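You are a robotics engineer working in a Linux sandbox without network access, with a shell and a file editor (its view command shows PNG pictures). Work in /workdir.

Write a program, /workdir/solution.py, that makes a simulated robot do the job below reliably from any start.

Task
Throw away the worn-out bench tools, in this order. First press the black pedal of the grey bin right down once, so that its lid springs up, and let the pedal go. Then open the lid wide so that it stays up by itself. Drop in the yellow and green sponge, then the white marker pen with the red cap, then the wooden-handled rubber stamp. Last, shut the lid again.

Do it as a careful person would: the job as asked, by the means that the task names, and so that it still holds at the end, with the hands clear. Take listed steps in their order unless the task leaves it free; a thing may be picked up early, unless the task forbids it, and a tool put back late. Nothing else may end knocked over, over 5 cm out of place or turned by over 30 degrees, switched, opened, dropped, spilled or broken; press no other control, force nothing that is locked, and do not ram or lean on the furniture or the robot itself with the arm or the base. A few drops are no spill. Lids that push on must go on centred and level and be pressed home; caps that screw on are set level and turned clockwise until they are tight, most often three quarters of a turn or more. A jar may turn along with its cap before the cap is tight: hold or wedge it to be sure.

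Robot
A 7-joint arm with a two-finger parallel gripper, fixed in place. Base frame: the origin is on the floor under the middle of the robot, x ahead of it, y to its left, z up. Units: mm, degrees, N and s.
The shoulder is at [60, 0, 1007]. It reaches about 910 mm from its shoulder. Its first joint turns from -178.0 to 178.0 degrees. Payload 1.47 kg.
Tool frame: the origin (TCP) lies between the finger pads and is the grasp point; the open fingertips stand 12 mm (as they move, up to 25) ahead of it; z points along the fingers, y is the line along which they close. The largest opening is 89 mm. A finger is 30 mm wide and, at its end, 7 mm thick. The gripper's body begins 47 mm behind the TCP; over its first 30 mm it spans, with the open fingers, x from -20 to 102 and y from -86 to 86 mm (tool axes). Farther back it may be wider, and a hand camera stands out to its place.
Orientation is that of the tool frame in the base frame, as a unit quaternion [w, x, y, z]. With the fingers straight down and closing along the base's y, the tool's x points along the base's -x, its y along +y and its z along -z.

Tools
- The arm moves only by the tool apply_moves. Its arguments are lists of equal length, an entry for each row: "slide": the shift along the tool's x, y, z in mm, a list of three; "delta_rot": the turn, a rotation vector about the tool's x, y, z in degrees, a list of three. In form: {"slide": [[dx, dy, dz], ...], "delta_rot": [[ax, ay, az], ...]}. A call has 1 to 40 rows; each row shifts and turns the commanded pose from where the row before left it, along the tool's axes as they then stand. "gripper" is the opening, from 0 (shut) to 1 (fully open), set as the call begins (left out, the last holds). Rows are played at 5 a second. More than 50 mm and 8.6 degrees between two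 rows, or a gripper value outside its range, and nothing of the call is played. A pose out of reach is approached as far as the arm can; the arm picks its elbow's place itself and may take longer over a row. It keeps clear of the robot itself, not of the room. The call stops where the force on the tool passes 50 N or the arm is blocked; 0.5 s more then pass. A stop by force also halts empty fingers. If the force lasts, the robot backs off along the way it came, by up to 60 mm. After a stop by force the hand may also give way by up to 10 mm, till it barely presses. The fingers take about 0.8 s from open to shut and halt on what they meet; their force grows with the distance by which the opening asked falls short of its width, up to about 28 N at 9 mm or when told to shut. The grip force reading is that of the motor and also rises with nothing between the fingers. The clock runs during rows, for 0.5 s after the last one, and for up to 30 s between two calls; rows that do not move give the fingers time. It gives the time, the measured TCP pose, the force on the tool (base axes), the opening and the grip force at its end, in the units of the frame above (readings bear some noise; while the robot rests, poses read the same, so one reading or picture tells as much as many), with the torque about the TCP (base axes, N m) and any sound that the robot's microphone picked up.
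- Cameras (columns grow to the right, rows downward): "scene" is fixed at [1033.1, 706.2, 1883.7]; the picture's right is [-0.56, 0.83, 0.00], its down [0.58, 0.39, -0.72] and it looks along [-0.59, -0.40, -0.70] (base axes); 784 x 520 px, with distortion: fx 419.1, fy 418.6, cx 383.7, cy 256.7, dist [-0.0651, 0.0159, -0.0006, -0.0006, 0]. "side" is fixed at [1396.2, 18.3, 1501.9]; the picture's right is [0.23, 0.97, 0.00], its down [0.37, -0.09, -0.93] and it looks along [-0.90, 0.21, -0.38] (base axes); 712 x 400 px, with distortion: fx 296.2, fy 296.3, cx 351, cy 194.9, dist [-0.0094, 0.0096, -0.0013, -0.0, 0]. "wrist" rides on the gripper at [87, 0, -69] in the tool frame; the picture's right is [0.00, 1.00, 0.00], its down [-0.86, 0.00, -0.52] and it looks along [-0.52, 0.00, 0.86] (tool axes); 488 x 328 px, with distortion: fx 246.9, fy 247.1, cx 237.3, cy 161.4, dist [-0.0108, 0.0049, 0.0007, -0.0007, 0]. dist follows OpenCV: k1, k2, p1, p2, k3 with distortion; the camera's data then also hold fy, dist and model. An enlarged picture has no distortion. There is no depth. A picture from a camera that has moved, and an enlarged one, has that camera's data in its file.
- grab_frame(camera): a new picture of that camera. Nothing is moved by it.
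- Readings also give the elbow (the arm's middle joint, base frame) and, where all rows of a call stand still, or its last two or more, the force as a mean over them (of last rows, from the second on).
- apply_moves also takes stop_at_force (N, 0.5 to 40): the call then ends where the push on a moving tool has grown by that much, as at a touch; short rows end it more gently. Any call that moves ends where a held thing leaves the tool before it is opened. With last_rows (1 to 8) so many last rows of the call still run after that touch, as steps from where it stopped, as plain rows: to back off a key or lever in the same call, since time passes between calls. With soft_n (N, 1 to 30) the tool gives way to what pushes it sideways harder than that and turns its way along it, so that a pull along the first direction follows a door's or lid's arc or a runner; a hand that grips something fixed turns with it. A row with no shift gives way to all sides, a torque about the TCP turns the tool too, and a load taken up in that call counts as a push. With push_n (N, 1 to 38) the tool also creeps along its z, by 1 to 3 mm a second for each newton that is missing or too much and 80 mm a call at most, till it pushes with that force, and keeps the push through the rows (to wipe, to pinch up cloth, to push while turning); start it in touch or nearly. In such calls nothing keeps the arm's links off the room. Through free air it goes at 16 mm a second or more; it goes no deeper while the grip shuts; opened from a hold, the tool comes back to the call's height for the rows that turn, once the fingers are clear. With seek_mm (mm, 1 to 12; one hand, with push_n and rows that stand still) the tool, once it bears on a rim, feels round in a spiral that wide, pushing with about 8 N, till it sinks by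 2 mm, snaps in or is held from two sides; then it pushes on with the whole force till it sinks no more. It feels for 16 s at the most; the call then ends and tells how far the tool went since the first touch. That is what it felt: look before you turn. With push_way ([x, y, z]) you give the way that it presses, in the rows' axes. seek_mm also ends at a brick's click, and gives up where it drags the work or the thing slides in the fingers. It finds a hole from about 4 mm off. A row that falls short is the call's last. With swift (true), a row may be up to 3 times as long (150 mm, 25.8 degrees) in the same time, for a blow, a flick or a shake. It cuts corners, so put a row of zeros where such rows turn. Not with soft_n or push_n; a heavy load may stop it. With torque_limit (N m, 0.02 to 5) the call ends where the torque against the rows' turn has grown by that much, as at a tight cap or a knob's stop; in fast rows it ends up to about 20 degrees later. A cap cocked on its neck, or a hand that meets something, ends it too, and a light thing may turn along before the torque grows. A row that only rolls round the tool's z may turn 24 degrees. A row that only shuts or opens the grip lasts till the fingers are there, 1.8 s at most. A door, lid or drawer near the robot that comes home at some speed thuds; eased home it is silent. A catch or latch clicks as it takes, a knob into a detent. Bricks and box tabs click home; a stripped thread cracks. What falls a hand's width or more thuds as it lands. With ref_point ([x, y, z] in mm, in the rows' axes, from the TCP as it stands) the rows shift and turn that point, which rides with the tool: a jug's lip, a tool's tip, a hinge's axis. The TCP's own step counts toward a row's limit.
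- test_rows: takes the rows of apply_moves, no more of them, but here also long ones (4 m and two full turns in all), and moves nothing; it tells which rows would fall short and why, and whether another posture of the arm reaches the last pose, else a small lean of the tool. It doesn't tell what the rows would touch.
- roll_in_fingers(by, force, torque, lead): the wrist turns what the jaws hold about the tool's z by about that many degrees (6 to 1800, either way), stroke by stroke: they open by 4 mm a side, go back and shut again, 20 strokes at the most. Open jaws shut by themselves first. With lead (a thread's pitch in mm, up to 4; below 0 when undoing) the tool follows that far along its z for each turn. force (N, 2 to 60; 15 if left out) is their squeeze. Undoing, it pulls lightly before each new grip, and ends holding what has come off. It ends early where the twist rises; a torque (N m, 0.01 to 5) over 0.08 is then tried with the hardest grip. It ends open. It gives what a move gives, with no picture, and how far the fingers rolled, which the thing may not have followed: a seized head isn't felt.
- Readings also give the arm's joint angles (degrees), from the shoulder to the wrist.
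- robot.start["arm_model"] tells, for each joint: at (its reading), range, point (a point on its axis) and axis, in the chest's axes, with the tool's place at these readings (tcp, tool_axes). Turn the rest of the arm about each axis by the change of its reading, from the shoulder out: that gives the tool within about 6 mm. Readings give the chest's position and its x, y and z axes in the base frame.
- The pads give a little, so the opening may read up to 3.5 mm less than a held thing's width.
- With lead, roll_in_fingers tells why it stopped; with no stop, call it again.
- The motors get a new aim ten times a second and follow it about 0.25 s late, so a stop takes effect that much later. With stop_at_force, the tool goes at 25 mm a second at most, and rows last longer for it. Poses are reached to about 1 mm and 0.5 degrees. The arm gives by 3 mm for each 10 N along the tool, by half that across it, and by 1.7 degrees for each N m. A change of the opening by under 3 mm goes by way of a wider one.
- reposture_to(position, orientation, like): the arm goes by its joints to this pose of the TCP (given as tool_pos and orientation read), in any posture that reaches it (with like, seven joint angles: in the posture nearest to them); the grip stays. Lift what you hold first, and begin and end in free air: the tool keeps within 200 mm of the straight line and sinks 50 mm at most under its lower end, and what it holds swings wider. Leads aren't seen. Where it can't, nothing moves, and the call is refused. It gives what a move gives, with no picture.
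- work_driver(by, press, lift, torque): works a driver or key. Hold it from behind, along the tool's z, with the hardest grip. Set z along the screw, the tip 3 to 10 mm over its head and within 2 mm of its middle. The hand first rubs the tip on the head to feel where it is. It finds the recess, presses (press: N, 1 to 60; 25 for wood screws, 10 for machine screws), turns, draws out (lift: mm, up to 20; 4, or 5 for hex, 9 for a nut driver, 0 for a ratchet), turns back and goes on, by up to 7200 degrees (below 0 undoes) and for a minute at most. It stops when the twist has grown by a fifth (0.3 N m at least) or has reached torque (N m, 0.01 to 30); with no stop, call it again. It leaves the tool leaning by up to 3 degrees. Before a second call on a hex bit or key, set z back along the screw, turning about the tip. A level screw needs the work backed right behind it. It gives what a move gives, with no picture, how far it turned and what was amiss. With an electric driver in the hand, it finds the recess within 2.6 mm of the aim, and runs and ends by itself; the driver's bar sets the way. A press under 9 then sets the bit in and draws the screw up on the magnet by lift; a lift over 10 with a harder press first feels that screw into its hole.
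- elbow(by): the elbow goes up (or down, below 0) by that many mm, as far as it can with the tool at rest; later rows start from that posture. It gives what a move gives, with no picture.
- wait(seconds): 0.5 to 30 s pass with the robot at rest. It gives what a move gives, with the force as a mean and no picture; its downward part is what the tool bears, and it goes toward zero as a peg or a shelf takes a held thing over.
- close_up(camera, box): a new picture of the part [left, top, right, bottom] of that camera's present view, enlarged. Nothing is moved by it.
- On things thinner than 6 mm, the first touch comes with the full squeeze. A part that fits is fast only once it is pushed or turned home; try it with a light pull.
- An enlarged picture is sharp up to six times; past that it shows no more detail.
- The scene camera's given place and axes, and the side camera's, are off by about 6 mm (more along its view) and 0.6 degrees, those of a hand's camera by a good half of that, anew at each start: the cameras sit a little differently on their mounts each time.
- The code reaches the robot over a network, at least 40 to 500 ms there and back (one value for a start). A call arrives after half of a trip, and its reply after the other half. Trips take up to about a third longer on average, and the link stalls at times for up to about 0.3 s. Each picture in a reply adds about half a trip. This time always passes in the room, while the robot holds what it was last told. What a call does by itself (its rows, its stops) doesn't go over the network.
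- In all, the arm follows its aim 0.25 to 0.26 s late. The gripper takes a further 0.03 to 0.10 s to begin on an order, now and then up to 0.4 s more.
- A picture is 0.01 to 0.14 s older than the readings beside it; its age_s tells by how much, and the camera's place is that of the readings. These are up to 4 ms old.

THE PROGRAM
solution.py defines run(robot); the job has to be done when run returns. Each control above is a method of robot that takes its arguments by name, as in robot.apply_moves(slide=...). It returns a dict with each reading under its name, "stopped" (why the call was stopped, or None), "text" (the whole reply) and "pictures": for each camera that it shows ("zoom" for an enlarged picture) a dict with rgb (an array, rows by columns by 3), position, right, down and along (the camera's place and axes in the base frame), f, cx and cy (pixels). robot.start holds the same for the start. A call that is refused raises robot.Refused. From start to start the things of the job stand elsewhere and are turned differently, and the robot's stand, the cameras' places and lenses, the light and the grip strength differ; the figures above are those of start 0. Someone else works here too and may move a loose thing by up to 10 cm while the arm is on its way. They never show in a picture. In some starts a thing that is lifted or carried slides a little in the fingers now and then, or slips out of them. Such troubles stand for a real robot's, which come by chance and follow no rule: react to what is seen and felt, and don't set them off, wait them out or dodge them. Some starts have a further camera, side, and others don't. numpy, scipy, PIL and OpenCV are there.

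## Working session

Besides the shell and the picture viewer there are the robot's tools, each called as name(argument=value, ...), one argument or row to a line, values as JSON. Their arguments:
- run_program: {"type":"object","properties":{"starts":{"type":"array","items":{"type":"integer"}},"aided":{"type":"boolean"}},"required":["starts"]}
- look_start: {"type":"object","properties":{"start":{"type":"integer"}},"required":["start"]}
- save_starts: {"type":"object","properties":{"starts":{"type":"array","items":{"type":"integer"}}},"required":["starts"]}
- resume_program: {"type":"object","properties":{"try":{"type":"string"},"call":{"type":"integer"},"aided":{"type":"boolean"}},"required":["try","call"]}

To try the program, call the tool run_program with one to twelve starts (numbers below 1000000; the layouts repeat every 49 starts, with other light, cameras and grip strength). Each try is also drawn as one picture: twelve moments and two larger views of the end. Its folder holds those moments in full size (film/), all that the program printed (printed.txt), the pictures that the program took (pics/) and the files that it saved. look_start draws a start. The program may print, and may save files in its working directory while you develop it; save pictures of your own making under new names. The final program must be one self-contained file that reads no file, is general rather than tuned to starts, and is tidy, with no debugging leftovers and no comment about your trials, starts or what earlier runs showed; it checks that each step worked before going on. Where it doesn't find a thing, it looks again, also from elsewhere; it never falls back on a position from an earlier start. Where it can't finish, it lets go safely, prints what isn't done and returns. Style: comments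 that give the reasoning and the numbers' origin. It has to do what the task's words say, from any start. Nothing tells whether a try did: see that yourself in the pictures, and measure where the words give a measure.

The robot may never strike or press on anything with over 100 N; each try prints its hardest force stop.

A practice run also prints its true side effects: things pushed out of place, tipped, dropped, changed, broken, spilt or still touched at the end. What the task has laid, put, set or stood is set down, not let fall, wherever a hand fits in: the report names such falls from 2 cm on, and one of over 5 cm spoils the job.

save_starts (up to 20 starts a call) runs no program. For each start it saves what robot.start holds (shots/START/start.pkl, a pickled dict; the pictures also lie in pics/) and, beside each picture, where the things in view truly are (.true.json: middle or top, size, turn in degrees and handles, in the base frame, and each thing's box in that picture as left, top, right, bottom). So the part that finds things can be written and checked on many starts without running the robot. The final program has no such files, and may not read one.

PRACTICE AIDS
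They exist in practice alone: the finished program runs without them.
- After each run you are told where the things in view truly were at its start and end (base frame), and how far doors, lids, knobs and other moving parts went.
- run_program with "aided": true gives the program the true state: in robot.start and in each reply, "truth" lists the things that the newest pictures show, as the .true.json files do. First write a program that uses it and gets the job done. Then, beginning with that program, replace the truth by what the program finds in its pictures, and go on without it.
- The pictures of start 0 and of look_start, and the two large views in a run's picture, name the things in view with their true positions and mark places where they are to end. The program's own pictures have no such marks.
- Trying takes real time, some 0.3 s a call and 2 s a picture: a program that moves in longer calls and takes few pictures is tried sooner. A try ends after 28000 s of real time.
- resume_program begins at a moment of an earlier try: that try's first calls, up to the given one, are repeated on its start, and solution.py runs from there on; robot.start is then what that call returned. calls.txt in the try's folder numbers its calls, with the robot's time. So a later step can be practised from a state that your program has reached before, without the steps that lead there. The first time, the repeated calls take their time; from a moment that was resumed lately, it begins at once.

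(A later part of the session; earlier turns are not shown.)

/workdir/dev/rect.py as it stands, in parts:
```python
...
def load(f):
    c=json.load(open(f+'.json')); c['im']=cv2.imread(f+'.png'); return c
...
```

run_program(
  starts=[2,52,53,55,56,57],
  aided=true,
)

```text
start 2: the program ran to its end; ended at 199 s after 149 calls; force stops 0; side effects: none; picture: runs/007_start2/film.png
truly, at the start (base frame, mm): pedal middle [561.0, 57.0, 799.0], turned to -0.0 degrees (shut 0.0, open 6.0); pedal bin lid middle [633.0, 187.0, 1123.0], turned to -0.0 degrees (shut 0.0, open 94.0); sponge middle [828.0, -206.0, 776.0]; marker pen middle [510.0, -200.0, 769.0], turned -90.0 degrees; rubber stamp middle [667.0, -425.0, 799.0], turned 19.0 degrees
truly, at the end (base frame, mm): pedal middle [561.0, 57.0, 799.0], turned to -0.0 degrees (shut 0.0, open 6.0); pedal bin lid middle [634.0, 187.0, 1123.0], turned to -0.0 degrees (shut 0.0, open 94.0); sponge middle [616.0, 149.0, 800.0]; marker pen middle [642.0, 255.0, 794.0], turned -14.0 degrees; rubber stamp middle [596.0, 257.0, 809.0], turned -18.0 degrees; pedal bin middle [634.0, 188.0, 932.0], turned -29.0 degrees
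truly, parts that move: pedal turns from 0 (shut) to 6 (open) degrees: -0 at the start, -0 to 6.5 on the way, -0 at the end; pedal bin lid turns from 0 (shut) to 94 (open) degrees: -0 at the start, -0 to 94 on the way, -0 at the end
.1,  0.2,  0.3]), array([-0.3, -0. ,  0.2]))   -0.0 94.0
   rubber_carry repos 159.9 [ 629.2  177.5 1211.4] F [-0.2, -0.4, -0.6] w 30.8 [ 15  20   2  54   0  90 -30] ('dq', array([-1.5,  0.2,  2.1, -0.2, -0.7,  0.1,  0.4]), array([ 0.3, -0.4, -0. ]))   -0.0 94.0
   rubber_carry wait 160.9 [ 629.2  177.4 1211.5] F [-0.6, 0.4, -0.4] w 30.8 [ 15  20   2  54   0  90 -30]    -0.0 94.0
   rubber_carry apply 164.5 [ 627.9  179.3 1034.9] F [-0.8, -0.2, -0.7] w 30.8 [ 15  11   2  96   0  57 -30]    -0.0 94.0
   rubber_carry apply 166.9 [ 627.4  179.3 1035. ] F [1.2, -0.9, -0.2] w 88.7 [ 15  11   2  96   0  57 -30]    -0.0 94.0
   rubber_carry apply 169.1 [ 629.6  177.1 1212. ] F [1.0, -0.7, 0.0] w 88.7 [ 15  20   3  54   0  90 -30]    -0.0 94.0
   rubber_in repos 171.3 [ 619.6  127.5 1140.7] F [-0.6, 0.0, 0.3] w 88.7 [   1   23    0   61   24   97 -104] ('dq', array([-0.2,  0.3,  0.4, -0.6, -0.3,  0.3,  0.1]), array([ 0.7, -0.2,  0.5]))   -0.0 94.0
   rubber_in wait 172.4 [ 619.4  127.9 1140.2] F [0.6, -0.3, -0.4] w 88.7 [   1   23    0   61   24   96 -103]    -0.0 94.0
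   shut apply 174.2 [ 619.4  127.9 1140.1] F [-0.2, -0.3, -0.5] w 61.9 [   1   23    0   61   24   96 -103]    -0.0 94.0
   shut repos 176.3 [ 581.8  239.5 1202. ] F [0.1, 0.1, 0.0] w 61.9 [  17   10    6   70    4   82 -107] ('dq', array([-5.7,  0.4,  6.8, -0.6, -1.4,  0.5,  0.9]), array([ 0.4, -0.5, -0.2]))   -0.0 94.0
   shut repos 177.7 [ 502.6  304.3 1303.2] F [-0.2, 0.5, -0.1] w 61.9 [  53   -6   -8   83  -26   70 -102] ('dq', array([-3. , -0. ,  2.6,  0.3,  0.5, -0.4, -0.4]), array([ 0.6, -0.6, -0.8]))   -0.0 94.0
   shut repos 179.2 [ 541.6  401.1 1284.9] F [0.2, -0.4, -0.4] w 61.9 [  59   14   -2   69  -56   76 -101] ('dq', array([ 1.4,  0.1, -1.7, -0.2,  0.7, -0.1, -0.3]), array([-0.4,  0.6, -0.2]))   -0.0 94.0
   shut wait 180.3 [ 541.7  400.7 1285.1] F [-0.1, 0.1, -0.1] w 61.9 [  59   14   -2   69  -56   76 -101]    -0.0 94.0
   shut apply 184.4 [ 604.4  364.  1259.5] F [0.5, -0.8, 0.7] w 61.9 [  52   14   -5   73  -54   66 -102]    -0.0 94.0
   shut apply 187.2 [ 570.9  308.4 1257.8] F [0.6, 0.3, 0.1] w 61.9 [ 47  -6  -7 102 -52  43 -76]    -0.0 63.9
   shut apply 192.9 [ 557.3   59.9 1182.8] F [-0.6, 0.1, -1.1] w 61.9 [ 64 -43 -65 144 -48 -17 -91]    -0.0 8.4
   shut apply 196.8 [ 553.7   51.5 1123. ] F [0.5, 1.1, -0.7] w 61.9 [ 76 -40 -84 151 -45 -40 -99]   thud -0.0 -0.0
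   shut apply 198.4 [ 503.8    1.4 1122.6] F [-0.6, -0.3, -0.6] w 61.9 [ 59 -55 -81 155 -64 -28 -92]    -0.0 -0.0

start 52: the program ran to its end; ended at 214 s after 143 calls; force stops 0; side effects: none; picture: runs/007_start52/film.png
truly, at the start (base frame, mm): pedal middle [448.0, 419.0, 799.0], turned to -0.0 degrees (shut 0.0, open 6.0); pedal bin lid middle [380.0, 552.0, 1123.0], turned to -0.0 degrees (shut 0.0, open 94.0); sponge middle [272.0, -1.0, 776.0]; marker pen middle [260.0, 250.0, 769.0], turned -90.0 degrees; rubber stamp middle [523.0, 274.0, 799.0], turned -147.0 degrees
truly, at the end (base frame, mm): pedal middle [448.0, 419.0, 799.0], turned to -0.0 degrees (shut 0.0, open 6.0); pedal bin lid middle [381.0, 552.0, 1123.0], turned to -0.0 degrees (shut 0.0, open 94.0); sponge middle [388.0, 601.0, 800.0]; marker pen middle [466.0, 539.0, 794.0], turned -100.0 degrees; rubber stamp middle [357.0, 484.0, 800.0], turned 14.0 degrees; pedal bin middle [380.0, 553.0, 932.0], turned 27.0 degrees; phone battery middle [712.0, 211.0, 821.0], turned 142.0 degrees; phone battery middle [714.0, 210.0, 816.0], turned 145.0 degrees; phone battery middle [740.0, 230.0, 825.0], turned -134.0 degrees; phone battery middle [713.0, 209.0, 812.0], turned 146.0 degrees; phone battery middle [710.0, 207.0, 807.0], turned 150.0 degrees; short battery middle [749.0, 246.0, 821.0], turned -126.0 degrees; phone battery middle [713.0, 206.0, 803.0], turned 151.0 degrees; phone battery middle [714.0, 206.0, 798.0], turned 152.0 degrees; phone battery middle [710.0, 203.0, 794.0], turned 159.0 degrees; adhesive strip middle [691.0, 458.0, 762.0], its own corners [[664.0, 474.0, 762.0], [662.0, 444.0, 762.0], [718.0, 442.0, 762.0], [720.0, 472.0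, 762.0]], 100% lying open
truly, parts that move: pedal turns from 0 (shut) to 6 (open) degrees: -0 at the start, -0 to 6.5 on the way, -0 at the end; pedal bin lid turns from 0 (shut) to 94 (open) degrees: -0 at the start, -0 to 94 on the way, -0 at the end; check scale tare button slides from 0 (shut) to 2 (open) mm: -0 at the start, -0 to -0 on the way, -0 at the end
 0.5, -0.2] w 31.0 [ 30 -22  12 122 -26  31 -10] ('dq', array([ 0.3, -0. , -0.2, -0. , -0.3,  0.2,  0.2]), array([-0.6,  0.4,  0.2]))   -0.0 94.0
   rubber_carry repos 176.3 [ 384.7  543.4 1211.5] F [0.3, -0.1, 0.6] w 31.0 [57 11  1 74  0 64  0] ('dq', array([-1.3,  0.2,  1.7, -0.5, -0.6,  0.3,  0.2]), array([-0.2,  0.7,  0.1]))   -0.0 94.0
   rubber_carry wait 177.4 [ 385.1  542.5 1211.6] F [0.8, -1.0, 0.2] w 30.7 [57 11  1 74  0 64  0]    -0.0 94.0
   rubber_carry apply 180.2 [ 384.8  542.6 1064.9] F [0.2, -0.2, -0.6] w 30.7 [ 56   8   2 102   0  39   0]    -0.0 94.0
   rubber_carry apply 182.7 [ 384.8  542.8 1064.8] F [0.6, -0.4, -1.1] w 88.9 [ 56   8   2 102   0  39   0]   thud -0.0 94.0
   rubber_carry apply 184.9 [ 385.5  543.3 1211.3] F [-1.0, -0.2, 0.5] w 88.9 [55 11  4 74  0 64  0]    -0.0 94.0
   rubber_in repos 186.5 [ 338.3  478.5 1135.5] F [-0.2, 0.0, -0.2] w 88.9 [ 54  -7   4 108   1  49   0] ('dq', array([-5.1, -0.4,  4.7,  0.6,  1. , -0.6, -0.7]), array([-0.1, -0.8, -0.2]))   -0.0 94.0
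   rubber_in wait 187.6 [ 338.6  478.9 1135.8] F [-0.1, -0.6, 0.2] w 88.9 [ 54  -7   4 108   1  49   0]    -0.0 94.0
   shut apply 189.7 [ 338.6  478.9 1135.8] F [-0.1, 0.4, 0.8] w 61.4 [ 54  -6   4 107   0  50   0]    -0.0 94.0
   shut repos 192.1 [ 286.2  483.  1241.4] F [-0.4, -0.3, 0.4] w 61.4 [ 84 -14 -18 101   1  54   6] ('dq', array([-3.9,  0.3,  3.2, -0.2,  1.6,  0.2, -1.2]), array([-0.1, -0.4,  0.2]))   -0.0 94.0
   shut repos 193.5 [ 272.3  480.  1284.4] F [0.0, 0.9, 0.6] w 61.4 [ 95 -21 -20 107 -24  45  34] ('dq', array([-3.9,  0.6,  2.7,  0. ,  2.5, -0.6, -1.7]), array([ 0.4,  0.2, -0.2]))   -0.0 94.0
   shut repos 195.0 [ 195.6  612.9 1343.7] F [-0.2, 0.1, 0.3] w 61.4 [ 75  -4   2  94 -12  25  32] ('dq', array([-0.5, -0. ,  0.5, -0. ,  0.3, -0.2, -0.4]), array([0.1, 0.5, 0.2]))   -0.0 94.0
   shut wait 196.2 [ 195.6  612.8 1343.6] F [0.3, -0.2, 0.2] w 61.4 [ 75  -4   2  94 -13  24  32]    -0.0 94.0
   shut apply 200.7 [ 251.5  637.7 1300.4] F [0.4, 0.3, -0.2] w 61.4 [73  1  0 95 -3 17 21]    -0.0 94.0
   shut apply 203.4 [ 284.   555.7 1290.5] F [-0.7, -0.7, 0.1] w 61.4 [ 74 -11  -7 108  31  20  17]    -0.0 68.8
   shut apply 208.9 [ 445.5  421.8 1181.6] F [-0.1, 0.1, -1.7] w 62.3 [ 58  15 -42  96  88  99 -19]    -0.0 8.2
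   shut apply 212.2 [ 448.3  415.2 1122.1] F [0.0, 0.5, -0.1] w 61.8 [ 55  22 -42 103  97 107 -30]   thud -0.0 -0.0
   shut apply 213.9 [ 479.3  353.  1121.7] F [1.1, 0.4, -1.3] w 61.8 [ 46  25 -42 100  94 115 -30]    -0.0 -0.0

start 53: the program ran to its end; ended at 226 s after 138 calls; force stops 0; side effects: none; picture: runs/007_start53/film.png
truly, at the start (base frame, mm): pedal middle [564.0, 276.0, 799.0], turned to -0.0 degrees (shut 0.0, open 6.0); pedal bin lid middle [474.0, 394.0, 1123.0], turned to -0.0 degrees (shut 0.0, open 94.0); sponge middle [479.0, -4.0, 776.0]; marker pen middle [360.0, 50.0, 769.0], turned -90.0 degrees; rubber stamp middle [651.0, 110.0, 799.0], turned -110.0 degrees
truly, at the end (base frame, mm): pedal middle [564.0, 276.0, 799.0], turned to -0.0 degrees (shut 0.0, open 6.0); pedal bin lid middle [474.0, 394.0, 1123.0], turned to -0.0 degrees (shut 0.0, open 94.0); sponge middle [488.0, 399.0, 800.0]; marker pen middle [558.0, 388.0, 794.0], turned -95.0 degrees; rubber stamp middle [427.0, 455.0, 806.0], turned -75.0 degrees; pedal bin middle [473.0, 395.0, 932.0], turned 37.0 degrees; adhesive strip middle [791.0, 258.0, 762.0], its own corners [[764.0, 274.0, 762.0], [762.0, 244.0, 762.0], [818.0, 242.0, 762.0], [820.0, 272.0, 762.0]], 100% lying open; phone battery middle [812.0, 11.0, 821.0], turned 142.0 degrees; phone battery middle [840.0, 30.0, 825.0], turned -134.0 degrees; insert tray middle [803.0, 286.0, 767.0], turned -97.0 degrees; phone battery middle [814.0, 10.0, 816.0], turned 145.0 degrees; short battery middle [849.0, 46.0, 821.0], turned -126.0 degrees; phone battery middle [813.0, 9.0, 812.0], turned 146.0 degrees; warranty card middle [807.0, 292.0, 763.0], its own corners [[833.0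, 333.0, 763.0], [770.0, 324.0, 763.0], [780.0, 252.0, 763.0], [843.0, 261.0, 763.0]], 100% lying open; phone battery middle [810.0, 7.0, 807.0], turned 150.0 degrees; short battery middle [845.0, 47.0, 807.0], turned -120.0 degrees
truly, parts that move: pedal turns from 0 (shut) to 6 (open) degrees: -0 at the start, -0 to 6.5 on the way, -0 at the end; pedal bin lid turns from 0 (shut) to 94 (open) degrees: -0 at the start, -0 to 94 on the way, -0 at the end
5   2  -5  80   7  67 -84] ('dq', array([ 1.2,  0.2, -1.2, -0.3, -0.1,  0.3,  0.2]), array([-0.1,  0.4, -0.1]))   -0.0 94.0
   rubber_carry repos 179.2 [ 479.7  386.9 1211.6] F [0.3, 1.2, 0.5] w 30.1 [ 44  12  -2  65   0  87 -31] ('dq', array([ 1.5,  0.1, -2. , -0.2,  0.5,  0.2, -0.1]), array([0.2, 0.3, 0.2]))   -0.0 94.0
   rubber_carry wait 180.5 [ 480.   386.6 1211.4] F [0.3, -0.9, -0.7] w 30.1 [ 44  12  -2  65   0  87 -31]    -0.0 94.0
   rubber_carry apply 183.8 [ 479.6  387.1 1034.9] F [-0.3, -1.2, -0.7] w 30.1 [ 43   6   0 102   0  55 -31]    -0.0 94.0
   rubber_carry apply 186.4 [ 479.5  387.1 1035. ] F [0.1, -0.6, 0.2] w 88.7 [ 43   6   0 102   0  55 -31]   thud -0.0 94.0
   rubber_carry apply 188.9 [ 478.7  386.4 1211.9] F [-0.5, 0.2, -1.2] w 88.7 [ 42  12   0  65   0  87 -31]    -0.0 94.0
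   rubber_in repos 191.5 [ 485.9  334.9 1140. ] F [-0.1, 0.8, 0.2] w 88.7 [  23   15    4   72   23   94 -105] ('dq', array([-3.5,  0.3,  4.5, -0.3, -1.2,  0. ,  0.6]), array([ 0.4, -0.1, -0.2]))   -0.0 94.0
   rubber_in wait 192.8 [ 485.8  335.1 1140.2] F [-0.7, -0.4, -0.7] w 88.7 [  23   15    4   72   23   94 -105]    -0.0 94.0
   shut apply 195.4 [ 485.8  335.1 1140.2] F [0.9, -0.8, -0.1] w 62.2 [  23   15    4   72   23   94 -105]    -0.0 94.0
   shut repos 198.5 [ 455.6  339.7 1295.8] F [0.5, 0.1, -0.1] w 62.2 [ 34   4  -2  64  20  91 -90] ('dq', array([-3.6,  0.2,  4.1, -0.2, -0.6,  0. ,  0.1]), array([ 0.7,  0.2, -1.3]))   -0.0 94.0
   shut repos 201.9 [ 403.8  433.4 1454.8] F [0.4, -0.6, -0.1] w 62.2 [22 -6 28 71 -5 55 -1] ('dq', array([ 6.2,  0.5, -5.3, -0.2, -1.3,  0.1,  0.6]), array([ 0.7, -0. ,  0.1]))   -0.0 94.0
   shut repos 203.7 [ 352.2  487.4 1443.5] F [-0.3, 0.4, 0.2] w 62.2 [56 -4  5 73 -9 52 15] ('dq', array([ 0.1, -0.1,  0. ,  0.2, -0.4, -0.2,  0.3]), array([ 0.3,  0.4, -0.7]))   -0.0 94.0
   shut wait 205.0 [ 352.5  487.  1443.8] F [0.7, -0.4, -0.3] w 62.2 [56 -4  5 73 -9 52 15]    -0.0 94.0
   shut apply 209.9 [ 384.7  505.6 1380.2] F [0.0, -0.5, -1.2] w 62.2 [54 -5  3 85 -7 40 13]    -0.0 94.0
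   shut apply 213.5 [ 457.2  409.1 1366.8] F [0.1, 0.6, -0.2] w 62.2 [ 50  -9 -11  89  32  48   0]    -0.0 72.5
   shut apply 219.5 [ 558.7  272.1 1184.2] F [-0.2, -0.2, -1.3] w 62.2 [ 37  14 -39  98  88  98 -24]    -0.0 8.7
   shut apply 222.9 [ 563.5  265.9 1124.7] F [-0.1, 0.1, 0.7] w 62.2 [ 32  20 -36 103  95 104 -30]    -0.0 -0.0
   shut apply 224.7 [ 591.9  199.6 1124.7] F [0.2, -0.2, -0.7] w 62.2 [ 23  27 -37  95  95 113 -29]    -0.0 -0.0

start 55: the program ran to its end; ended at 203 s after 138 calls; force stops 0; side effects: none; picture: runs/007_start55/film.png
truly, at the start (base frame, mm): pedal middle [500.0, 159.0, 799.0], turned to -0.0 degrees (shut 0.0, open 6.0); pedal bin lid middle [485.0, 307.0, 1123.0], turned to -0.0 degrees (shut 0.0, open 94.0); sponge middle [427.0, -162.0, 776.0]; marker pen middle [360.0, 0.0, 769.0], turned -90.0 degrees; rubber stamp middle [537.0, -150.0, 799.0], turned -45.0 degrees; pedal bin middle [485.0, 308.0, 932.0], turned 6.0 degrees
truly, at the end (base frame, mm): pedal middle [500.0, 159.0, 799.0], turned to -0.0 degrees (shut 0.0, open 6.0); pedal bin lid middle [485.0, 307.0, 1123.0], turned to -0.0 degrees (shut 0.0, open 94.0); sponge middle [484.0, 355.0, 800.0]; marker pen middle [525.0, 277.0, 793.0], turned -116.0 degrees; rubber stamp middle [491.0, 243.0, 806.0], turned 95.0 degrees; pedal bin middle [485.0, 308.0, 932.0], turned 6.0 degrees; warranty card middle [610.0, -130.0, 760.0], its own corners [[571.0, -101.0, 760.0], [577.0, -165.0, 760.0], [649.0, -159.0, 760.0], [643.0, -95.0, 760.0]], 100% lying open; phone battery middle [812.0, -39.0, 821.0], turned 142.0 degrees
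truly, parts that move: pedal turns from 0 (shut) to 6 (open) degrees: -0 at the start, -0 to 6.5 on the way, -0 at the end; pedal bin lid turns from 0 (shut) to 94 (open) degrees: -0 at the start, -0 to 94 on the way, -0 at the end
', array([-4.5, -0.1,  4.1, -0.2,  0.5, -0.1, -0.3]), array([-0.1, -0.1,  0.2]))   -0.0 94.0
   rubber_carry repos 162.7 [ 486.1  296.2 1210.5] F [0.3, 0.2, -0.6] w 29.7 [  4   0  30  80   0  84 -30] ('dq', array([-30. ,   0.1,  30.4,   0.1,  -0.7,  -0.1,   0.2]), array([ 0.1, -0.2, -0.9]))   -0.0 94.0
   rubber_carry wait 163.8 [ 485.6  296.2 1211.4] F [0.0, 0.1, -1.4] w 29.7 [  4   0  30  80   0  83 -31]    -0.0 94.0
   rubber_carry apply 166.7 [ 484.8  296.6 1033.4] F [-0.1, 1.1, -0.1] w 29.7 [  4  -4  29 115   3  53 -33]    -0.0 94.0
   rubber_carry apply 169.1 [ 484.8  296.4 1033.8] F [-0.2, 0.0, -0.2] w 88.9 [  4  -4  29 114   3  54 -33]   thud -0.0 94.0
   rubber_carry apply 171.3 [ 487.7  297.1 1209.2] F [-0.1, 0.8, 0.1] w 88.9 [  6   0  29  80   0  83 -30]    -0.0 94.0
   rubber_in repos 173.7 [ 488.8  244.9 1139.7] F [0.0, 0.0, -0.6] w 88.9 [  12    4    5   86   24   92 -108] ('dq', array([-5.5,  0. ,  5.6,  0.1, -0.3, -0.1,  0.1]), array([-0.1, -0.8, -0.5]))   -0.0 94.0
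   rubber_in wait 174.8 [ 488.8  245.1 1139.9] F [0.4, 0.8, -0.2] w 88.9 [  12    4    5   86   24   92 -108]    -0.0 94.0
   shut apply 176.8 [ 488.8  245.1 1139.9] F [-0.1, 0.4, 0.2] w 62.1 [  12    4    5   86   24   92 -108]    -0.0 94.0
   shut repos 179.4 [ 492.1  309.9 1278.1] F [-0.7, 0.3, 0.0] w 62.1 [ 18  -1  10  77  15  79 -80] ('dq', array([-6.5,  0. ,  6.4, -0.1,  0.1,  0. , -0.1]), array([ 0. ,  0.5, -0.2]))   -0.0 94.0
   shut repos 181.9 [ 433.8  314.4 1457.4] F [0.5, -0.8, 0.6] w 62.1 [ 32  -8  15  65 -22  75   9] ('dq', array([-4.4, -0.4,  3.4,  0.5,  1.1, -0.7, -0.3]), array([ 0.2, -0.4,  0.2]))   -0.0 94.0
   shut repos 183.4 [ 429.5  448.3 1445.4] F [-0.4, -0.1, -0.8] w 62.1 [ 62   6   1  55 -39  70  44] ('dq', array([-1.1,  0.1,  1.6, -0.5, -0.4,  0.4,  0.1]), array([-1. , -0.7,  1.2]))   -0.0 94.0
   shut wait 184.5 [ 430.3  449.1 1443.9] F [0.4, 1.1, 0.4] w 62.1 [ 62   6   1  55 -39  70  44]    -0.0 94.0
   shut apply 188.7 [ 469.2  447.3 1379.4] F [-0.6, 0.2, -0.4] w 62.1 [ 58   1   0  75 -38  55  48]    -0.0 94.0
   shut apply 191.9 [ 480.9  326.9 1366.7] F [0.1, 0.2, 0.9] w 62.1 [ 52 -15 -14  91   3  51  37]    -0.0 71.9
   shut apply 198.2 [ 499.9  163.  1182.9] F [0.5, -1.0, -1.1] w 62.3 [ 87 -36 -78 114  47  71 -10]    -0.0 8.5
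   shut apply 201.5 [ 500.5  154.7 1123.8] F [-0.3, 1.4, -0.2] w 61.9 [ 93 -44 -87 120  49  69 -21]    -0.0 -0.0
   shut apply 203.1 [ 507.1   86.5 1123.9] F [0.8, -0.1, 0.3] w 61.9 [ 91 -47 -92 114  43  78 -18]    -0.0 -0.0

start 56: the program ran to its end; ended at 210 s after 138 calls; force stops 0; side effects: none; picture: runs/007_start56/film.png
truly, at the start (base frame, mm): pedal middle [430.0, 351.0, 799.0], turned to -0.0 degrees (shut 0.0, open 6.0); pedal bin lid middle [396.0, 496.0, 1123.0], turned to -0.0 degrees (shut 0.0, open 94.0); sponge middle [352.0, 29.0, 776.0]; marker pen middle [260.0, 250.0, 769.0], turned -90.0 degrees; rubber stamp middle [398.0, 238.0, 799.0], turned -72.0 degrees
truly, at the end (base frame, mm): pedal middle [430.0, 351.0, 799.0], turned to -0.0 degrees (shut 0.0, open 6.0); pedal bin lid middle [396.0, 496.0, 1123.0], turned to -0.0 degrees (shut 0.0, open 94.0); sponge middle [395.0, 485.0, 800.0]; marker pen middle [428.0, 515.0, 824.0], turned -99.0 degrees; rubber stamp middle [382.0, 574.0, 806.0], turned -178.0 degrees; pedal bin middle [396.0, 497.0, 932.0], turned 13.0 degrees; warranty card middle [510.0, 120.0, 760.0], its own corners [[471.0, 149.0, 760.0], [477.0, 85.0, 760.0], [549.0, 91.0, 760.0], [543.0, 155.0, 760.0]], 100% lying open; phone battery middle [712.0, 211.0, 821.0], turned 142.0 degrees; phone battery middle [710.0, 207.0, 807.0], turned 150.0 degrees; adhesive strip middle [505.0, 50.0, 760.0], its own corners [[479.0, 68.0, 760.0], [476.0, 38.0, 760.0], [531.0, 32.0, 760.0], [534.0, 62.0, 760.0]], 100% lying open; phone battery middle [740.0, 230.0, 825.0], turned -134.0 degrees; phone battery middle [710.0, 203.0, 794.0], turned 159.0 degrees
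truly, parts that move: pedal turns from 0 (shut) to 6 (open) degrees: -0 at the start, -0 to 6.5 on the way, -0 at the end; pedal bin lid turns from 0 (shut) to 94 (open) degrees: -0 at the start, -0 to 94 on the way, -0 at the end
dq', array([ 4.9,  0.7, -3.5,  0.2, -1.1, -0.8,  0.9]), array([ 0.1,  0.3, -0.2]))   -0.0 94.0
   rubber_carry repos 169.4 [ 398.6  486.5 1211.1] F [1.1, 0.4, -0.2] w 29.7 [ 53  18   2  56   0  89 -30] ('dq', array([-1.4, -0.1,  2.1,  0.2, -0.6, -0.1,  0.4]), array([-0.1,  0.2, -0.3]))   -0.0 94.0
   rubber_carry wait 170.5 [ 399.   486.3 1211.2] F [-0.1, -0.3, -0.4] w 29.7 [ 53  18   2  56   0  89 -30]    -0.0 94.0
   rubber_carry apply 173.5 [ 398.1  486.3 1035.3] F [-0.3, -0.3, -0.3] w 29.7 [ 52  10   3  97   0  57 -30]    -0.0 94.0
   rubber_carry apply 176.0 [ 398.   486.4 1035.3] F [-0.7, -0.7, 0.8] w 89.1 [ 52  10   3  97   0  57 -30]   thud -0.0 94.0
   rubber_carry apply 178.2 [ 398.2  485.9 1211.5] F [0.7, 0.0, 0.1] w 89.1 [ 51  18   4  56  -1  89 -29]    -0.0 94.0
   rubber_in repos 180.6 [ 420.7  440.5 1139.7] F [0.7, -0.6, -0.6] w 89.1 [  37   22    3   62   23   96 -103] ('dq', array([-2.1,  0.5,  3.1, -0.5, -1.1,  0.1,  0.6]), array([-0.1,  0.1, -0.5]))   -0.0 94.0
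   rubber_in wait 181.7 [ 420.5  440.7 1139.9] F [0.4, 0.3, 0.3] w 89.1 [  37   22    3   62   23   96 -103]    -0.0 94.0
   shut apply 183.8 [ 420.6  440.7 1139.9] F [0.1, -0.1, -0.1] w 62.1 [  37   22    3   62   23   96 -103]    -0.0 94.0
   shut repos 186.3 [ 386.   529.3 1260.7] F [0.8, 0.1, -0.9] w 62.1 [ 28  11  27  71  17  67 -76] ('dq', array([ 0.1,  0.2,  0.1, -0.4, -0.4,  0.2,  0. ]), array([ 0.2,  0.1, -0.2]))   -0.0 94.0
   shut repos 188.7 [ 313.   545.  1440.4] F [0.3, -0.5, -0.5] w 62.1 [ 56   8  28  60 -59  69 -71] ('dq', array([-5.8,  0.5,  7.2, -0.3, -1.3,  0.7,  0.1]), array([ 0.1, -0.2,  0.1]))   -0.0 94.0
   shut repos 190.3 [ 205.4  601.  1328.5] F [0.1, 0.4, -0.3] w 62.1 [ 93   3   1  91 -91  66 -88] ('dq', array([-3.1, -0.2,  3.2,  0.2, -0.3, -0.2, -0.1]), array([ 0.2, -0.2,  0.1]))   -0.0 94.0
   shut wait 191.5 [ 205.6  601.1 1328.5] F [0.3, 0.3, -0.7] w 62.1 [ 93   3   1  91 -91  66 -88]    -0.0 94.0
   shut apply 195.9 [ 274.2  615.9 1303.3] F [-0.6, 0.6, 0.6] w 62.1 [ 87   6  -1  91 -93  58 -84]    -0.0 94.0
   shut apply 198.8 [ 292.1  528.7 1295.8] F [0.2, 0.3, 0.0] w 62.1 [ 83 -11  -4 106 -75  47 -64]    -0.0 72.6
   shut apply 204.5 [ 424.1  349.7 1182.3] F [0.6, -0.2, -1.3] w 62.1 [109 -53 -71 139 -64  -9 -83]    -0.0 8.2
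   shut apply 207.7 [ 425.2  341.7 1123.7] F [0.6, -0.7, 0.1] w 62.1 [115 -45 -88 146 -59 -34 -91]   thud -0.0 -0.0
   shut apply 209.5 [ 422.3  271.8 1123.3] F [-0.4, 0.5, 0.8] w 62.1 [102 -61 -86 144 -92 -22 -68]    -0.0 -0.0

start 57: the program ran to its end; ended at 208 s after 139 calls; force stops 0; side effects: none; picture: runs/007_start57/film.png
truly, at the start (base frame, mm): pedal middle [516.0, 122.0, 799.0], turned to -0.0 degrees (shut 0.0, open 6.0); pedal bin lid middle [559.0, 265.0, 1123.0], turned to -0.0 degrees (shut 0.0, open 94.0); sponge middle [484.0, -162.0, 776.0]; marker pen middle [360.0, 100.0, 769.0], turned -90.0 degrees; rubber stamp middle [686.0, -128.0, 799.0], turned 89.0 degrees
truly, at the end (base frame, mm): pedal middle [516.0, 122.0, 799.0], turned to -0.0 degrees (shut 0.0, open 6.0); pedal bin lid middle [559.0, 265.0, 1123.0], turned to -0.0 degrees (shut 0.0, open 94.0); sponge middle [565.0, 270.0, 800.0]; marker pen middle [571.0, 291.0, 824.0], turned -120.0 degrees; rubber stamp middle [561.0, 182.0, 833.0], turned 78.0 degrees; pedal bin middle [559.0, 266.0, 932.0], turned -17.0 degrees; warranty card middle [610.0, -30.0, 760.0], its own corners [[571.0, -1.0, 760.0], [577.0, -65.0, 760.0], [649.0, -59.0, 760.0], [643.0, 5.0, 760.0]], 100% lying open; adhesive strip middle [605.0, -100.0, 760.0], its own corners [[579.0, -82.0, 760.0], [576.0, -112.0, 760.0], [631.0, -118.0, 760.0], [634.0, -88.0, 760.0]], 100% lying open; adhesive strip middle [610.0, -145.0, 760.0], its own corners [[581.0, -132.0, 760.0], [583.0, -162.0, 760.0], [639.0, -158.0, 760.0], [637.0, -128.0, 760.0]], 100% lying open; phone battery middle [812.0, 61.0, 821.0], turned 142.0 degrees; phone battery middle [814.0, 60.0, 816.0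], turned 145.0 degrees; phone battery middle [813.0, 59.0, 812.0], turned 146.0 degrees; phone battery middle [810.0, 57.0, 807.0], turned 150.0 degrees
truly, parts that move: pedal turns from 0 (shut) to 6 (open) degrees: -0 at the start, -0 to 6.5 on the way, -0 at the end; pedal bin lid turns from 0 (shut) to 94 (open) degrees: -0 at the start, -0 to 94 on the way, -0 at the end
ay([ 1.8, -0.5, -2.5,  0.5,  0.7, -0.5, -0.1]), array([-0.5, -0.6, -0.5]))   -0.0 94.0
   rubber_carry repos 166.3 [ 555.3  256.1 1211.6] F [0.5, -0.1, -0.9] w 30.3 [ 25   9   2  69   0  86 -30] ('dq', array([-1.7, -0.2,  2.2,  0.2, -0.7, -0.1,  0.4]), array([-0.7,  0.6,  0.2]))   -0.0 94.0
   rubber_carry wait 167.4 [ 555.9  255.2 1211.7] F [-0.3, 0.4, -0.1] w 30.3 [ 25   9   2  69   0  86 -30]    -0.0 94.0
   rubber_carry apply 170.2 [ 554.9  256.2 1034.8] F [-0.4, 0.5, 0.3] w 30.3 [ 24   3   2 106   0  55 -31]    -0.0 94.0
   rubber_carry apply 172.9 [ 554.9  256.2 1034.8] F [-0.1, -0.1, -0.2] w 88.7 [ 24   3   2 106   0  55 -31]   thud -0.0 94.0
   rubber_carry apply 175.2 [ 556.2  255.3 1211.4] F [-0.5, -0.1, -0.8] w 88.7 [ 24   9   3  69   0  86 -30]    -0.0 94.0
   rubber_in repos 177.6 [ 553.9  204.  1139.8] F [-0.3, 0.5, 0.1] w 88.7 [   7   13    5   75   23   93 -106] ('dq', array([-4.2,  0.1,  5.1, -0.1, -1.2, -0.2,  0.5]), array([-0.5, -0.5, -0.4]))   -0.0 94.0
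   rubber_in wait 178.7 [ 554.   204.1 1140.1] F [0.9, 0.4, 0.6] w 88.7 [   7   13    5   75   23   93 -106]    -0.0 94.0
   shut apply 180.6 [ 554.   204.1 1140.1] F [1.0, -0.1, -0.3] w 61.9 [   7   13    5   75   23   93 -106]    -0.0 94.0
   shut repos 183.7 [ 441.7  300.9 1293.5] F [0.0, 0.1, -0.7] w 61.9 [ 28  -4  18  75 -18  88 -49] ('dq', array([-7.2, -0.3,  6.5,  0. ,  0.5, -0.1, -0.6]), array([ 0.1, -1. ,  0.1]))   -0.0 94.0
   shut repos 186.2 [ 408.9  321.  1300.1] F [-1.0, -0.4, -1.3] w 61.9 [ 52  -8  10  86 -44  88  37] ('dq', array([-8.1, -0.2,  6.9,  0.1,  1.4, -0.8, -0.8]), array([-0.3, -0.5,  0.3]))   -0.0 94.0
   shut repos 187.6 [ 455.2  449.8 1351.5] F [-0.1, 0.7, 0.2] w 61.9 [ 66  11   1  62 -55  80  69] ('dq', array([-1.4,  0.4,  1.9, -0.8, -0.2,  0.6, -0.2]), array([-0.2,  0.2, -0. ]))   -0.0 94.0
   shut wait 188.7 [ 455.3  449.  1351.5] F [-0.4, -0.1, -0.4] w 61.9 [ 66  11   1  64 -55  79  70]    -0.0 94.0
   shut apply 193.1 [ 513.5  429.  1309. ] F [-0.2, 0.2, -0.8] w 61.9 [ 60   9  -1  73 -53  69  71]    -0.0 94.0
   shut apply 196.4 [ 487.   341.6 1304.2] F [-1.2, -0.5, -0.5] w 61.9 [ 54 -15  -8 101 -27  46  78]    -0.0 62.4
   shut apply 202.0 [ 517.3  127.3 1183.7] F [0.3, 0.0, -0.6] w 61.9 [ 85 -71 -64 132   5  32  24]    -0.0 8.7
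   shut apply 206.0 [ 514.4  118.5 1124.6] F [-0.6, -0.1, 0.2] w 61.9 [ 85 -83 -73 139   4  26  12]   thud -0.0 -0.0
   shut apply 207.6 [ 493.6   51.5 1125.7] F [-0.1, 0.3, 0.2] w 61.9 [ 75 -86 -73 138   3  38  13]    -0.0 -0.0
```

```bash
cd /workdir && ls runs/007_start2; grep -h -E "thud|click|STOP|SHORT|MOVED|TROUBLE|PRESS|REFUS" runs/007_start*/printed.txt | awk '{print $1,$2,$3,$4,$5,$6,$7,$8,$9,$10,$11,$(NF-2),$(NF-1),$NF}' | cut -c1-110 | grep -v _carry; grep -B3 -A3 REFUSED runs/007_start2/printed.txt | cut -c1-420 | head -14
```

```text
calls.txt
data.pkl
film
film.png
pics
printed.txt
solution.py
press apply 20.3 [558.3 35.9 795.8] F [-1.9, 0.5, 8.5] w click 6.5 68.2
PRESS [ 0.7 0.3 -2.3] [-1.9 0.5 8.5]    [-1.9 0.5 8.5]
PRESS 0 [ 0.7 0.2 -2.6] [-5. 2.2 13.8]   [-5. 2.2 13.8]
PRESS 1 [ 0.7 0.1 -2.8] [-7.4 0.6 20.4]   [-7.4 0.6 20.4]
press apply 28.4 [557.3 33.9 846.6] F [-0.3, -0.1, 0.0] w thud -0.0 -0.0
REFUSED reposture_to it found no way there; nothing moved {'position': [628.9437745557937, 0.18857913544024996
REFUSED reposture_to it found no way there; nothing moved {'position': [628.9437745557937, 0.18857913544024996
REFUSED reposture_to it found no way there; nothing moved {'position': [628.9437745557938, 0.18860617715765216
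REFUSED reposture_to it found no way there; nothing moved {'position': [628.9437745557938, 0.18860617715765216
REFUSED reposture_to it found no way there; nothing moved {'position': [628.9437745557937, -19.078091263336404
shut apply 196.8 [ 553.7 51.5 1123. ] F [0.5, 1.1, thud -0.0 -0.0
press apply 29.9 [464.3 405.3 795.7] F [-4.5, -2.6, 10.4] w click 6.5 68.2
PRESS [ 1.1 1.2 -2.4] [-4.5 -2.6 10.4]    [-4.5 -2.6 10.4]
PRESS 0 [ 1.1 1.2 -2.5] [-4.6 -3.2 12.8]   [-4.6 -3.2 12.8]
PRESS 1 [ 1.2 1.2 -2.7] [-8.2 -6.4 19.4]   [-8.2 -6.4 19.4]
press apply 38.6 [465.4 404.5 847.1] F [0.0, -0.7, -0.4] w thud -0.0 -0.0
shut apply 212.2 [ 448.3 415.2 1122.1] F [0.0, 0.5, -0.1] thud -0.0 -0.0
press apply 24.9 [572. 256.3 795.5] F [-4.4, -0.4, 8.5] w click 6.5 68.2
PRESS [ 1.5 0.3 -2.6] [-4.4 -0.4 8.5]    [-4.4 -0.4 8.5]
PRESS 0 [ 1.5 0.3 -2.7] [-4.3 0. 14. ]  0. 14. ]
PRESS 1 [ 1.6 0.3 -2.9] [-7.1 -1.8 18.6]   [-7.1 -1.8 18.6]
PRESS 2 [ 1.7 0.3 -3. ] [-9.5 -3.6 24.5]  [-9.5 -3.6 24.5]
press apply 35.7 [571.5 254.6 846. ] F [0.2, 0.4, -0.5] thud -0.0 -0.0
press apply 20.3 [507.4 138.3 795.8] F [-4.0, -0.8, 10.5] w click 6.5 68.2
PRESS [-0.4 -0.4 -2.3] [-4. -0.8 10.5]     [-4. -0.8 10.5]
PRESS 0 [-0.3 -0.5 -2.4] [-4.5 -0.1 13.2]    [-4.5 -0.1 13.2]
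PRESS 1 [-0.2 -0.6 -2.6] [-9.2 -1.6 22.6]    [-9.2 -1.6 22.6]
press apply 28.6 [507.4 137.1 848.8] F [-0.2, -0.3, -0.2] w thud -0.0 -0.0
press apply 21.3 [441.4 333.7 795.7] F [-5.1, -0.7, 10.2] w click 6.5 68.2
PRESS [ 0.4 0.9 -2.4] [-5.1 -0.7 10.2]    [-5.1 -0.7 10.2]
PRESS 0 [ 0.5 0.9 -2.6] [-7.2 -3.8 15.5]   [-7.2 -3.8 15.5]
PRESS 1 [ 0.5 0.8 -2.8] [-7.4 -4.8 22. ]  -4.8 22. ]
press apply 29.9 [441.5 332.3 847.4] F [0.3, -0.8, -1.0] w thud -0.0 -0.0
shut apply 207.7 [ 425.2 341.7 1123.7] F [0.6, -0.7, 0.1] thud -0.0 -0.0
press apply 23.5 [517.3 102.2 795.7] F [-1.4, 0.9, 9.2] w click 6.5 68.2
PRESS [ 0.5 1. -2.4] [-1.4 0.9 9.2]    [-1.4 0.9 9.2]
PRESS 0 [ 0.5 0.9 -2.6] [-4.6 0. 15.4]   [-4.6 0. 15.4]
PRESS 1 [ 0.5 0.8 -2.8] [-8.8 -0.4 23.2]   [-8.8 -0.4 23.2]
press apply 31.9 [517.4 100.4 847.3] F [0.4, 0.0, 0.3] w thud -0.0 -0.0
shut apply 206.0 [ 514.4 118.5 1124.6] F [-0.6, -0.1, 0.2] thud -0.0 -0.0
   marker_at apply 113.0 [ 509.9 -200.5  929.6] F [-0.2, -0.3, -0.5] w 17.1 [ -24    6    0  115    0   58 -114]    -0.0 94.0
   marker_carry repos 115.3 [ 513.2  -47.5 1169.7] F [0.1, 0.8, -0.5] w 17.1 [  -5   -4   17   96  -35   92 -118] ('dq', array([-4.9, -0.3,  4.5,  0.3,  0.5, -0.4, -0.4]), array([-0.1, -0.1, -0.2]))   -0.0 94.0
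   marker_carry repos 116.6 [ 549.2   95.3 1249.2] F [-0.2, 1.2, 0.0] w 17.1 [ -11    4   42   73  -36   98 -116] ('dq', array([-1.2, -0.1,  1.3,  0.3, -0.1, -0.3,  0.1]), array([0.3, 0.9, 0. ]))   -0.0 94.0
REFUSED reposture_to it found no way there; nothing moved {'position': [628.9437745557937, 177.890743096667, 1213.058357311942], 'orientation': [0.013623339880653935, 0.9056666833882635, 0.4033990229847327, 0.12981329464258276], 'like': [17.27596933423294, 20.21409346451867, 0.00392494310216307, 53.95957336197728, 0.18857913544024996, 90.83095942024744, -30.70591280883903]}
   marker_carry wait 117.7 [ 548.4   94.4 1249.1] F [-0.5, -0.4, -0.4] w 17.1 [ -11    4   42   73  -36   99 -116]    -0.0 94.0
REFUSED reposture_to it found no way there; nothing moved {'position': [628.9437745557937, 177.890743096667, 1213.058357311942], 'orientation': [0.013623339880653935, 0.9056666833882635, 0.4033990229847327, 0.12981329464258276], 'like': [17.27596933423294, 20.21409346451867, 0.00392494310216307, 53.95957336197728, 0.18857913544024996, 90.83095942024744, -30.70591280883903]}
   marker_carry wait 118.8 [ 548.4   94.4 1249.1] F [-0.4, 0.2, -0.1] w 17.1 [ -11    4   42   73  -36   99 -116]    -0.0 94.0
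REFUSED reposture_to it found no way there; nothing moved {'position': [628.9437745557938, 177.89074309666702, 1213.0583573119422], 'orientation': [-0.020439017129967877, 0.9792141894184867, 0.15524974842501343, 0.12891599370996104], 'like': [17.27601229710629, 20.21409347246498, 0.003858760208061085, 53.9595733308405, 0.18860617715765216, 90.83095948191448, -0.7059249941322037]}
   marker_carry wait 120.0 [ 548.4   94.4 1249.1] F [0.8, -0.1, 0.3] w 17.1 [ -11    4   42   73  -36   99 -116]    -0.0 94.0
REFUSED reposture_to it found no way there; nothing moved {'position': [628.9437745557938, 177.89074309666702, 1213.0583573119422], 'orientation': [-0.020439017129967877, 0.9792141894184867, 0.15524974842501343, 0.12891599370996104], 'like': [17.27601229710629, 20.21409347246498, 0.003858760208061085, 53.9595733308405, 0.18860617715765216, 90.83095948191448, -0.7059249941322037]}
   marker_carry wait 121.1 [ 548.4   94.4 1249.1] F [-0.5, -0.4, 0.3] w 17.1 [ -11    4   42   73  -36   99 -116]    -0.0 94.0
REFUSED reposture_to it found no way there; nothing moved {'position': [628.9437745557937, 177.8907430966669, 1213.0583573119427], 'orientation': [0.013623339880654065, 0.9056666833882635, 0.40339902298473246, 0.12981329464258298], 'like': [-8.61871503382227, 24.260088581813704, 42.6593010108771, 53.421147650087335, -19.078091263336404, 92.64362490323134, -22.211511486893784]}
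   marker_carry wait 122.2 [ 548.4   94.4 1249.1] F [-0.3, 0.0, -0.6] w 17.1 [ -11    4   42   73  -36   99 -116]    -0.0 94.0
   marker_carry repos 123.8 [ 629.   178.3 1212.8] F [-0.1, -1.0, 0.1] w 17.1 [  17   19    0   54    0   90 -150] ('dq', array([ 0.6, -0.3, -0.9,  0.6,  0.2, -0.4,  0. ]), array([ 0.1,  0.4, -0.3]))   -0.0 94.0
```

```bash
cd /workdir && grep -E "press|open|PRESS" runs/007_start55/printed.txt | grep -v repos | cut -c1-150
```

```text
   press apply 8.9 [ 508.7   56.9 1194.8] F [0.5, 0.3, 0.0] w 0.0 [ -16    3   -2   88   50  108 -107]    -0.0 -0.0
   press wait 12.3 [539.6  64.1 916.4] F [-0.3, -0.6, -0.1] w 0.0 [ -7  23   0  98  30  85 -47]    -0.0 -0.0
   press apply 14.5 [507.7 139.2 845.2] F [1.1, -0.7, 0.3] w 0.0 [ -2  23   4 110  34  71 -47]    -0.0 -0.0
   press wait 15.7 [507.9 138.9 845.7] F [0.7, -0.5, -0.6] w 0.0 [ -2  23   4 110  34  71 -47]    -0.0 -0.0
   press apply 20.3 [507.4 138.3 795.8] F [-4.0, -0.8, 10.5] w 0.0 [ -2  28   5 112  35  65 -51]   click 6.5 68.2
PRESS [-0.4 -0.4 -2.3] [-4.  -0.8 10.5]
   press apply 21.3 [507.5 138.2 795.7] F [-4.5, -0.1, 13.2] w 0.0 [ -2  28   5 111  36  65 -51]    6.5 68.2
PRESS 0 [-0.3 -0.5 -2.4] [-4.5 -0.1 13.2]
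   press apply 22.2 [507.6 138.1 795.5] F [-9.2, -1.6, 22.6] w 0.0 [ -2  29   5 111  36  65 -51]    6.5 68.3
PRESS 1 [-0.2 -0.6 -2.6] [-9.2 -1.6 22.6]
   press apply 28.6 [507.4 137.1 848.8] F [-0.2, -0.3, -0.2] w 0.0 [ -2  22   4 111  34  70 -47]   thud -0.0 -0.0
   press apply 30.4 [538.3  65.3 916.5] F [-0.8, -0.1, -0.1] w 0.0 [ -8  23   1  98  30  85 -46]    -0.0 -0.0
   open apply 32.1 [538.7  65.4 917.9] F [0.7, 0.8, 0.4] w 61.5 [ -8  23   1  98  30  85 -46]    -0.0 -0.0
   open wait 38.2 [ 506.4   85.1 1123.5] F [0.6, 1.0, 0.7] w 61.5 [-20  11  -2 110  74 113 -35]    -0.0 -0.0
   open apply 42.4 [ 498.2  155.3 1123.9] F [0.2, -0.3, -0.2] w 61.5 [-15   6   1 117  78 105 -35]    -0.0 -0.0
   open apply 50.9 [ 465.3  390.  1404.6] F [0.6, -0.2, -0.9] w 61.5 [ 0 -4 22 85 76 68 -8]    -0.0 83.4
   open apply 53.3 [ 461.3  432.6 1404.6] F [-0.2, 0.4, 0.0] w 61.5 [ 3  1 26 79 71 65 -8]    -0.0 93.0
   open apply 55.5 [ 463.6  348.4 1421.2] F [-0.9, -0.3, -0.1] w 61.5 [ -3  -3  18  81  76  79 -10]    -0.0 94.0
```

```bash
cd /workdir && cat > dev/show.py <<'E'
import sys,pickle,cv2,numpy as np,glob,re
# show.py out cols W "run glob" tagregex camregex
out,cols,W,g,tag,cam=sys.argv[1:7]; cols=int(cols); W=int(W); H=W*2//3
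ims=[]
for f in sorted(glob.glob(g+'/data.pkl')):
    for d in pickle.load(open(f,'rb')):
        if re.fullmatch(tag,d['tag']) and re.fullmatch(cam,d['cam']):
            im=cv2.resize(cv2.imdecode(d['pic']['rgb'],1)[...,::-1],(W,H),interpolation=cv2.INTER_AREA).copy()
            cv2.putText(im,f.split('/')[-2][4:].replace('start','')+' '+d['tag'],(3,13),0,.45,(0,255,255),1); ims.append(im)
while len(ims)%cols: ims.append(ims[0]*0)
cv2.imwrite(out,np.vstack([np.hstack(ims[i:i+cols]) for i in range(0,len(ims),cols)]))
E
python dev/show.py dev/m.png 6 320 runs/007_start56 '.*' '.*'
```

```text
(no output)
```

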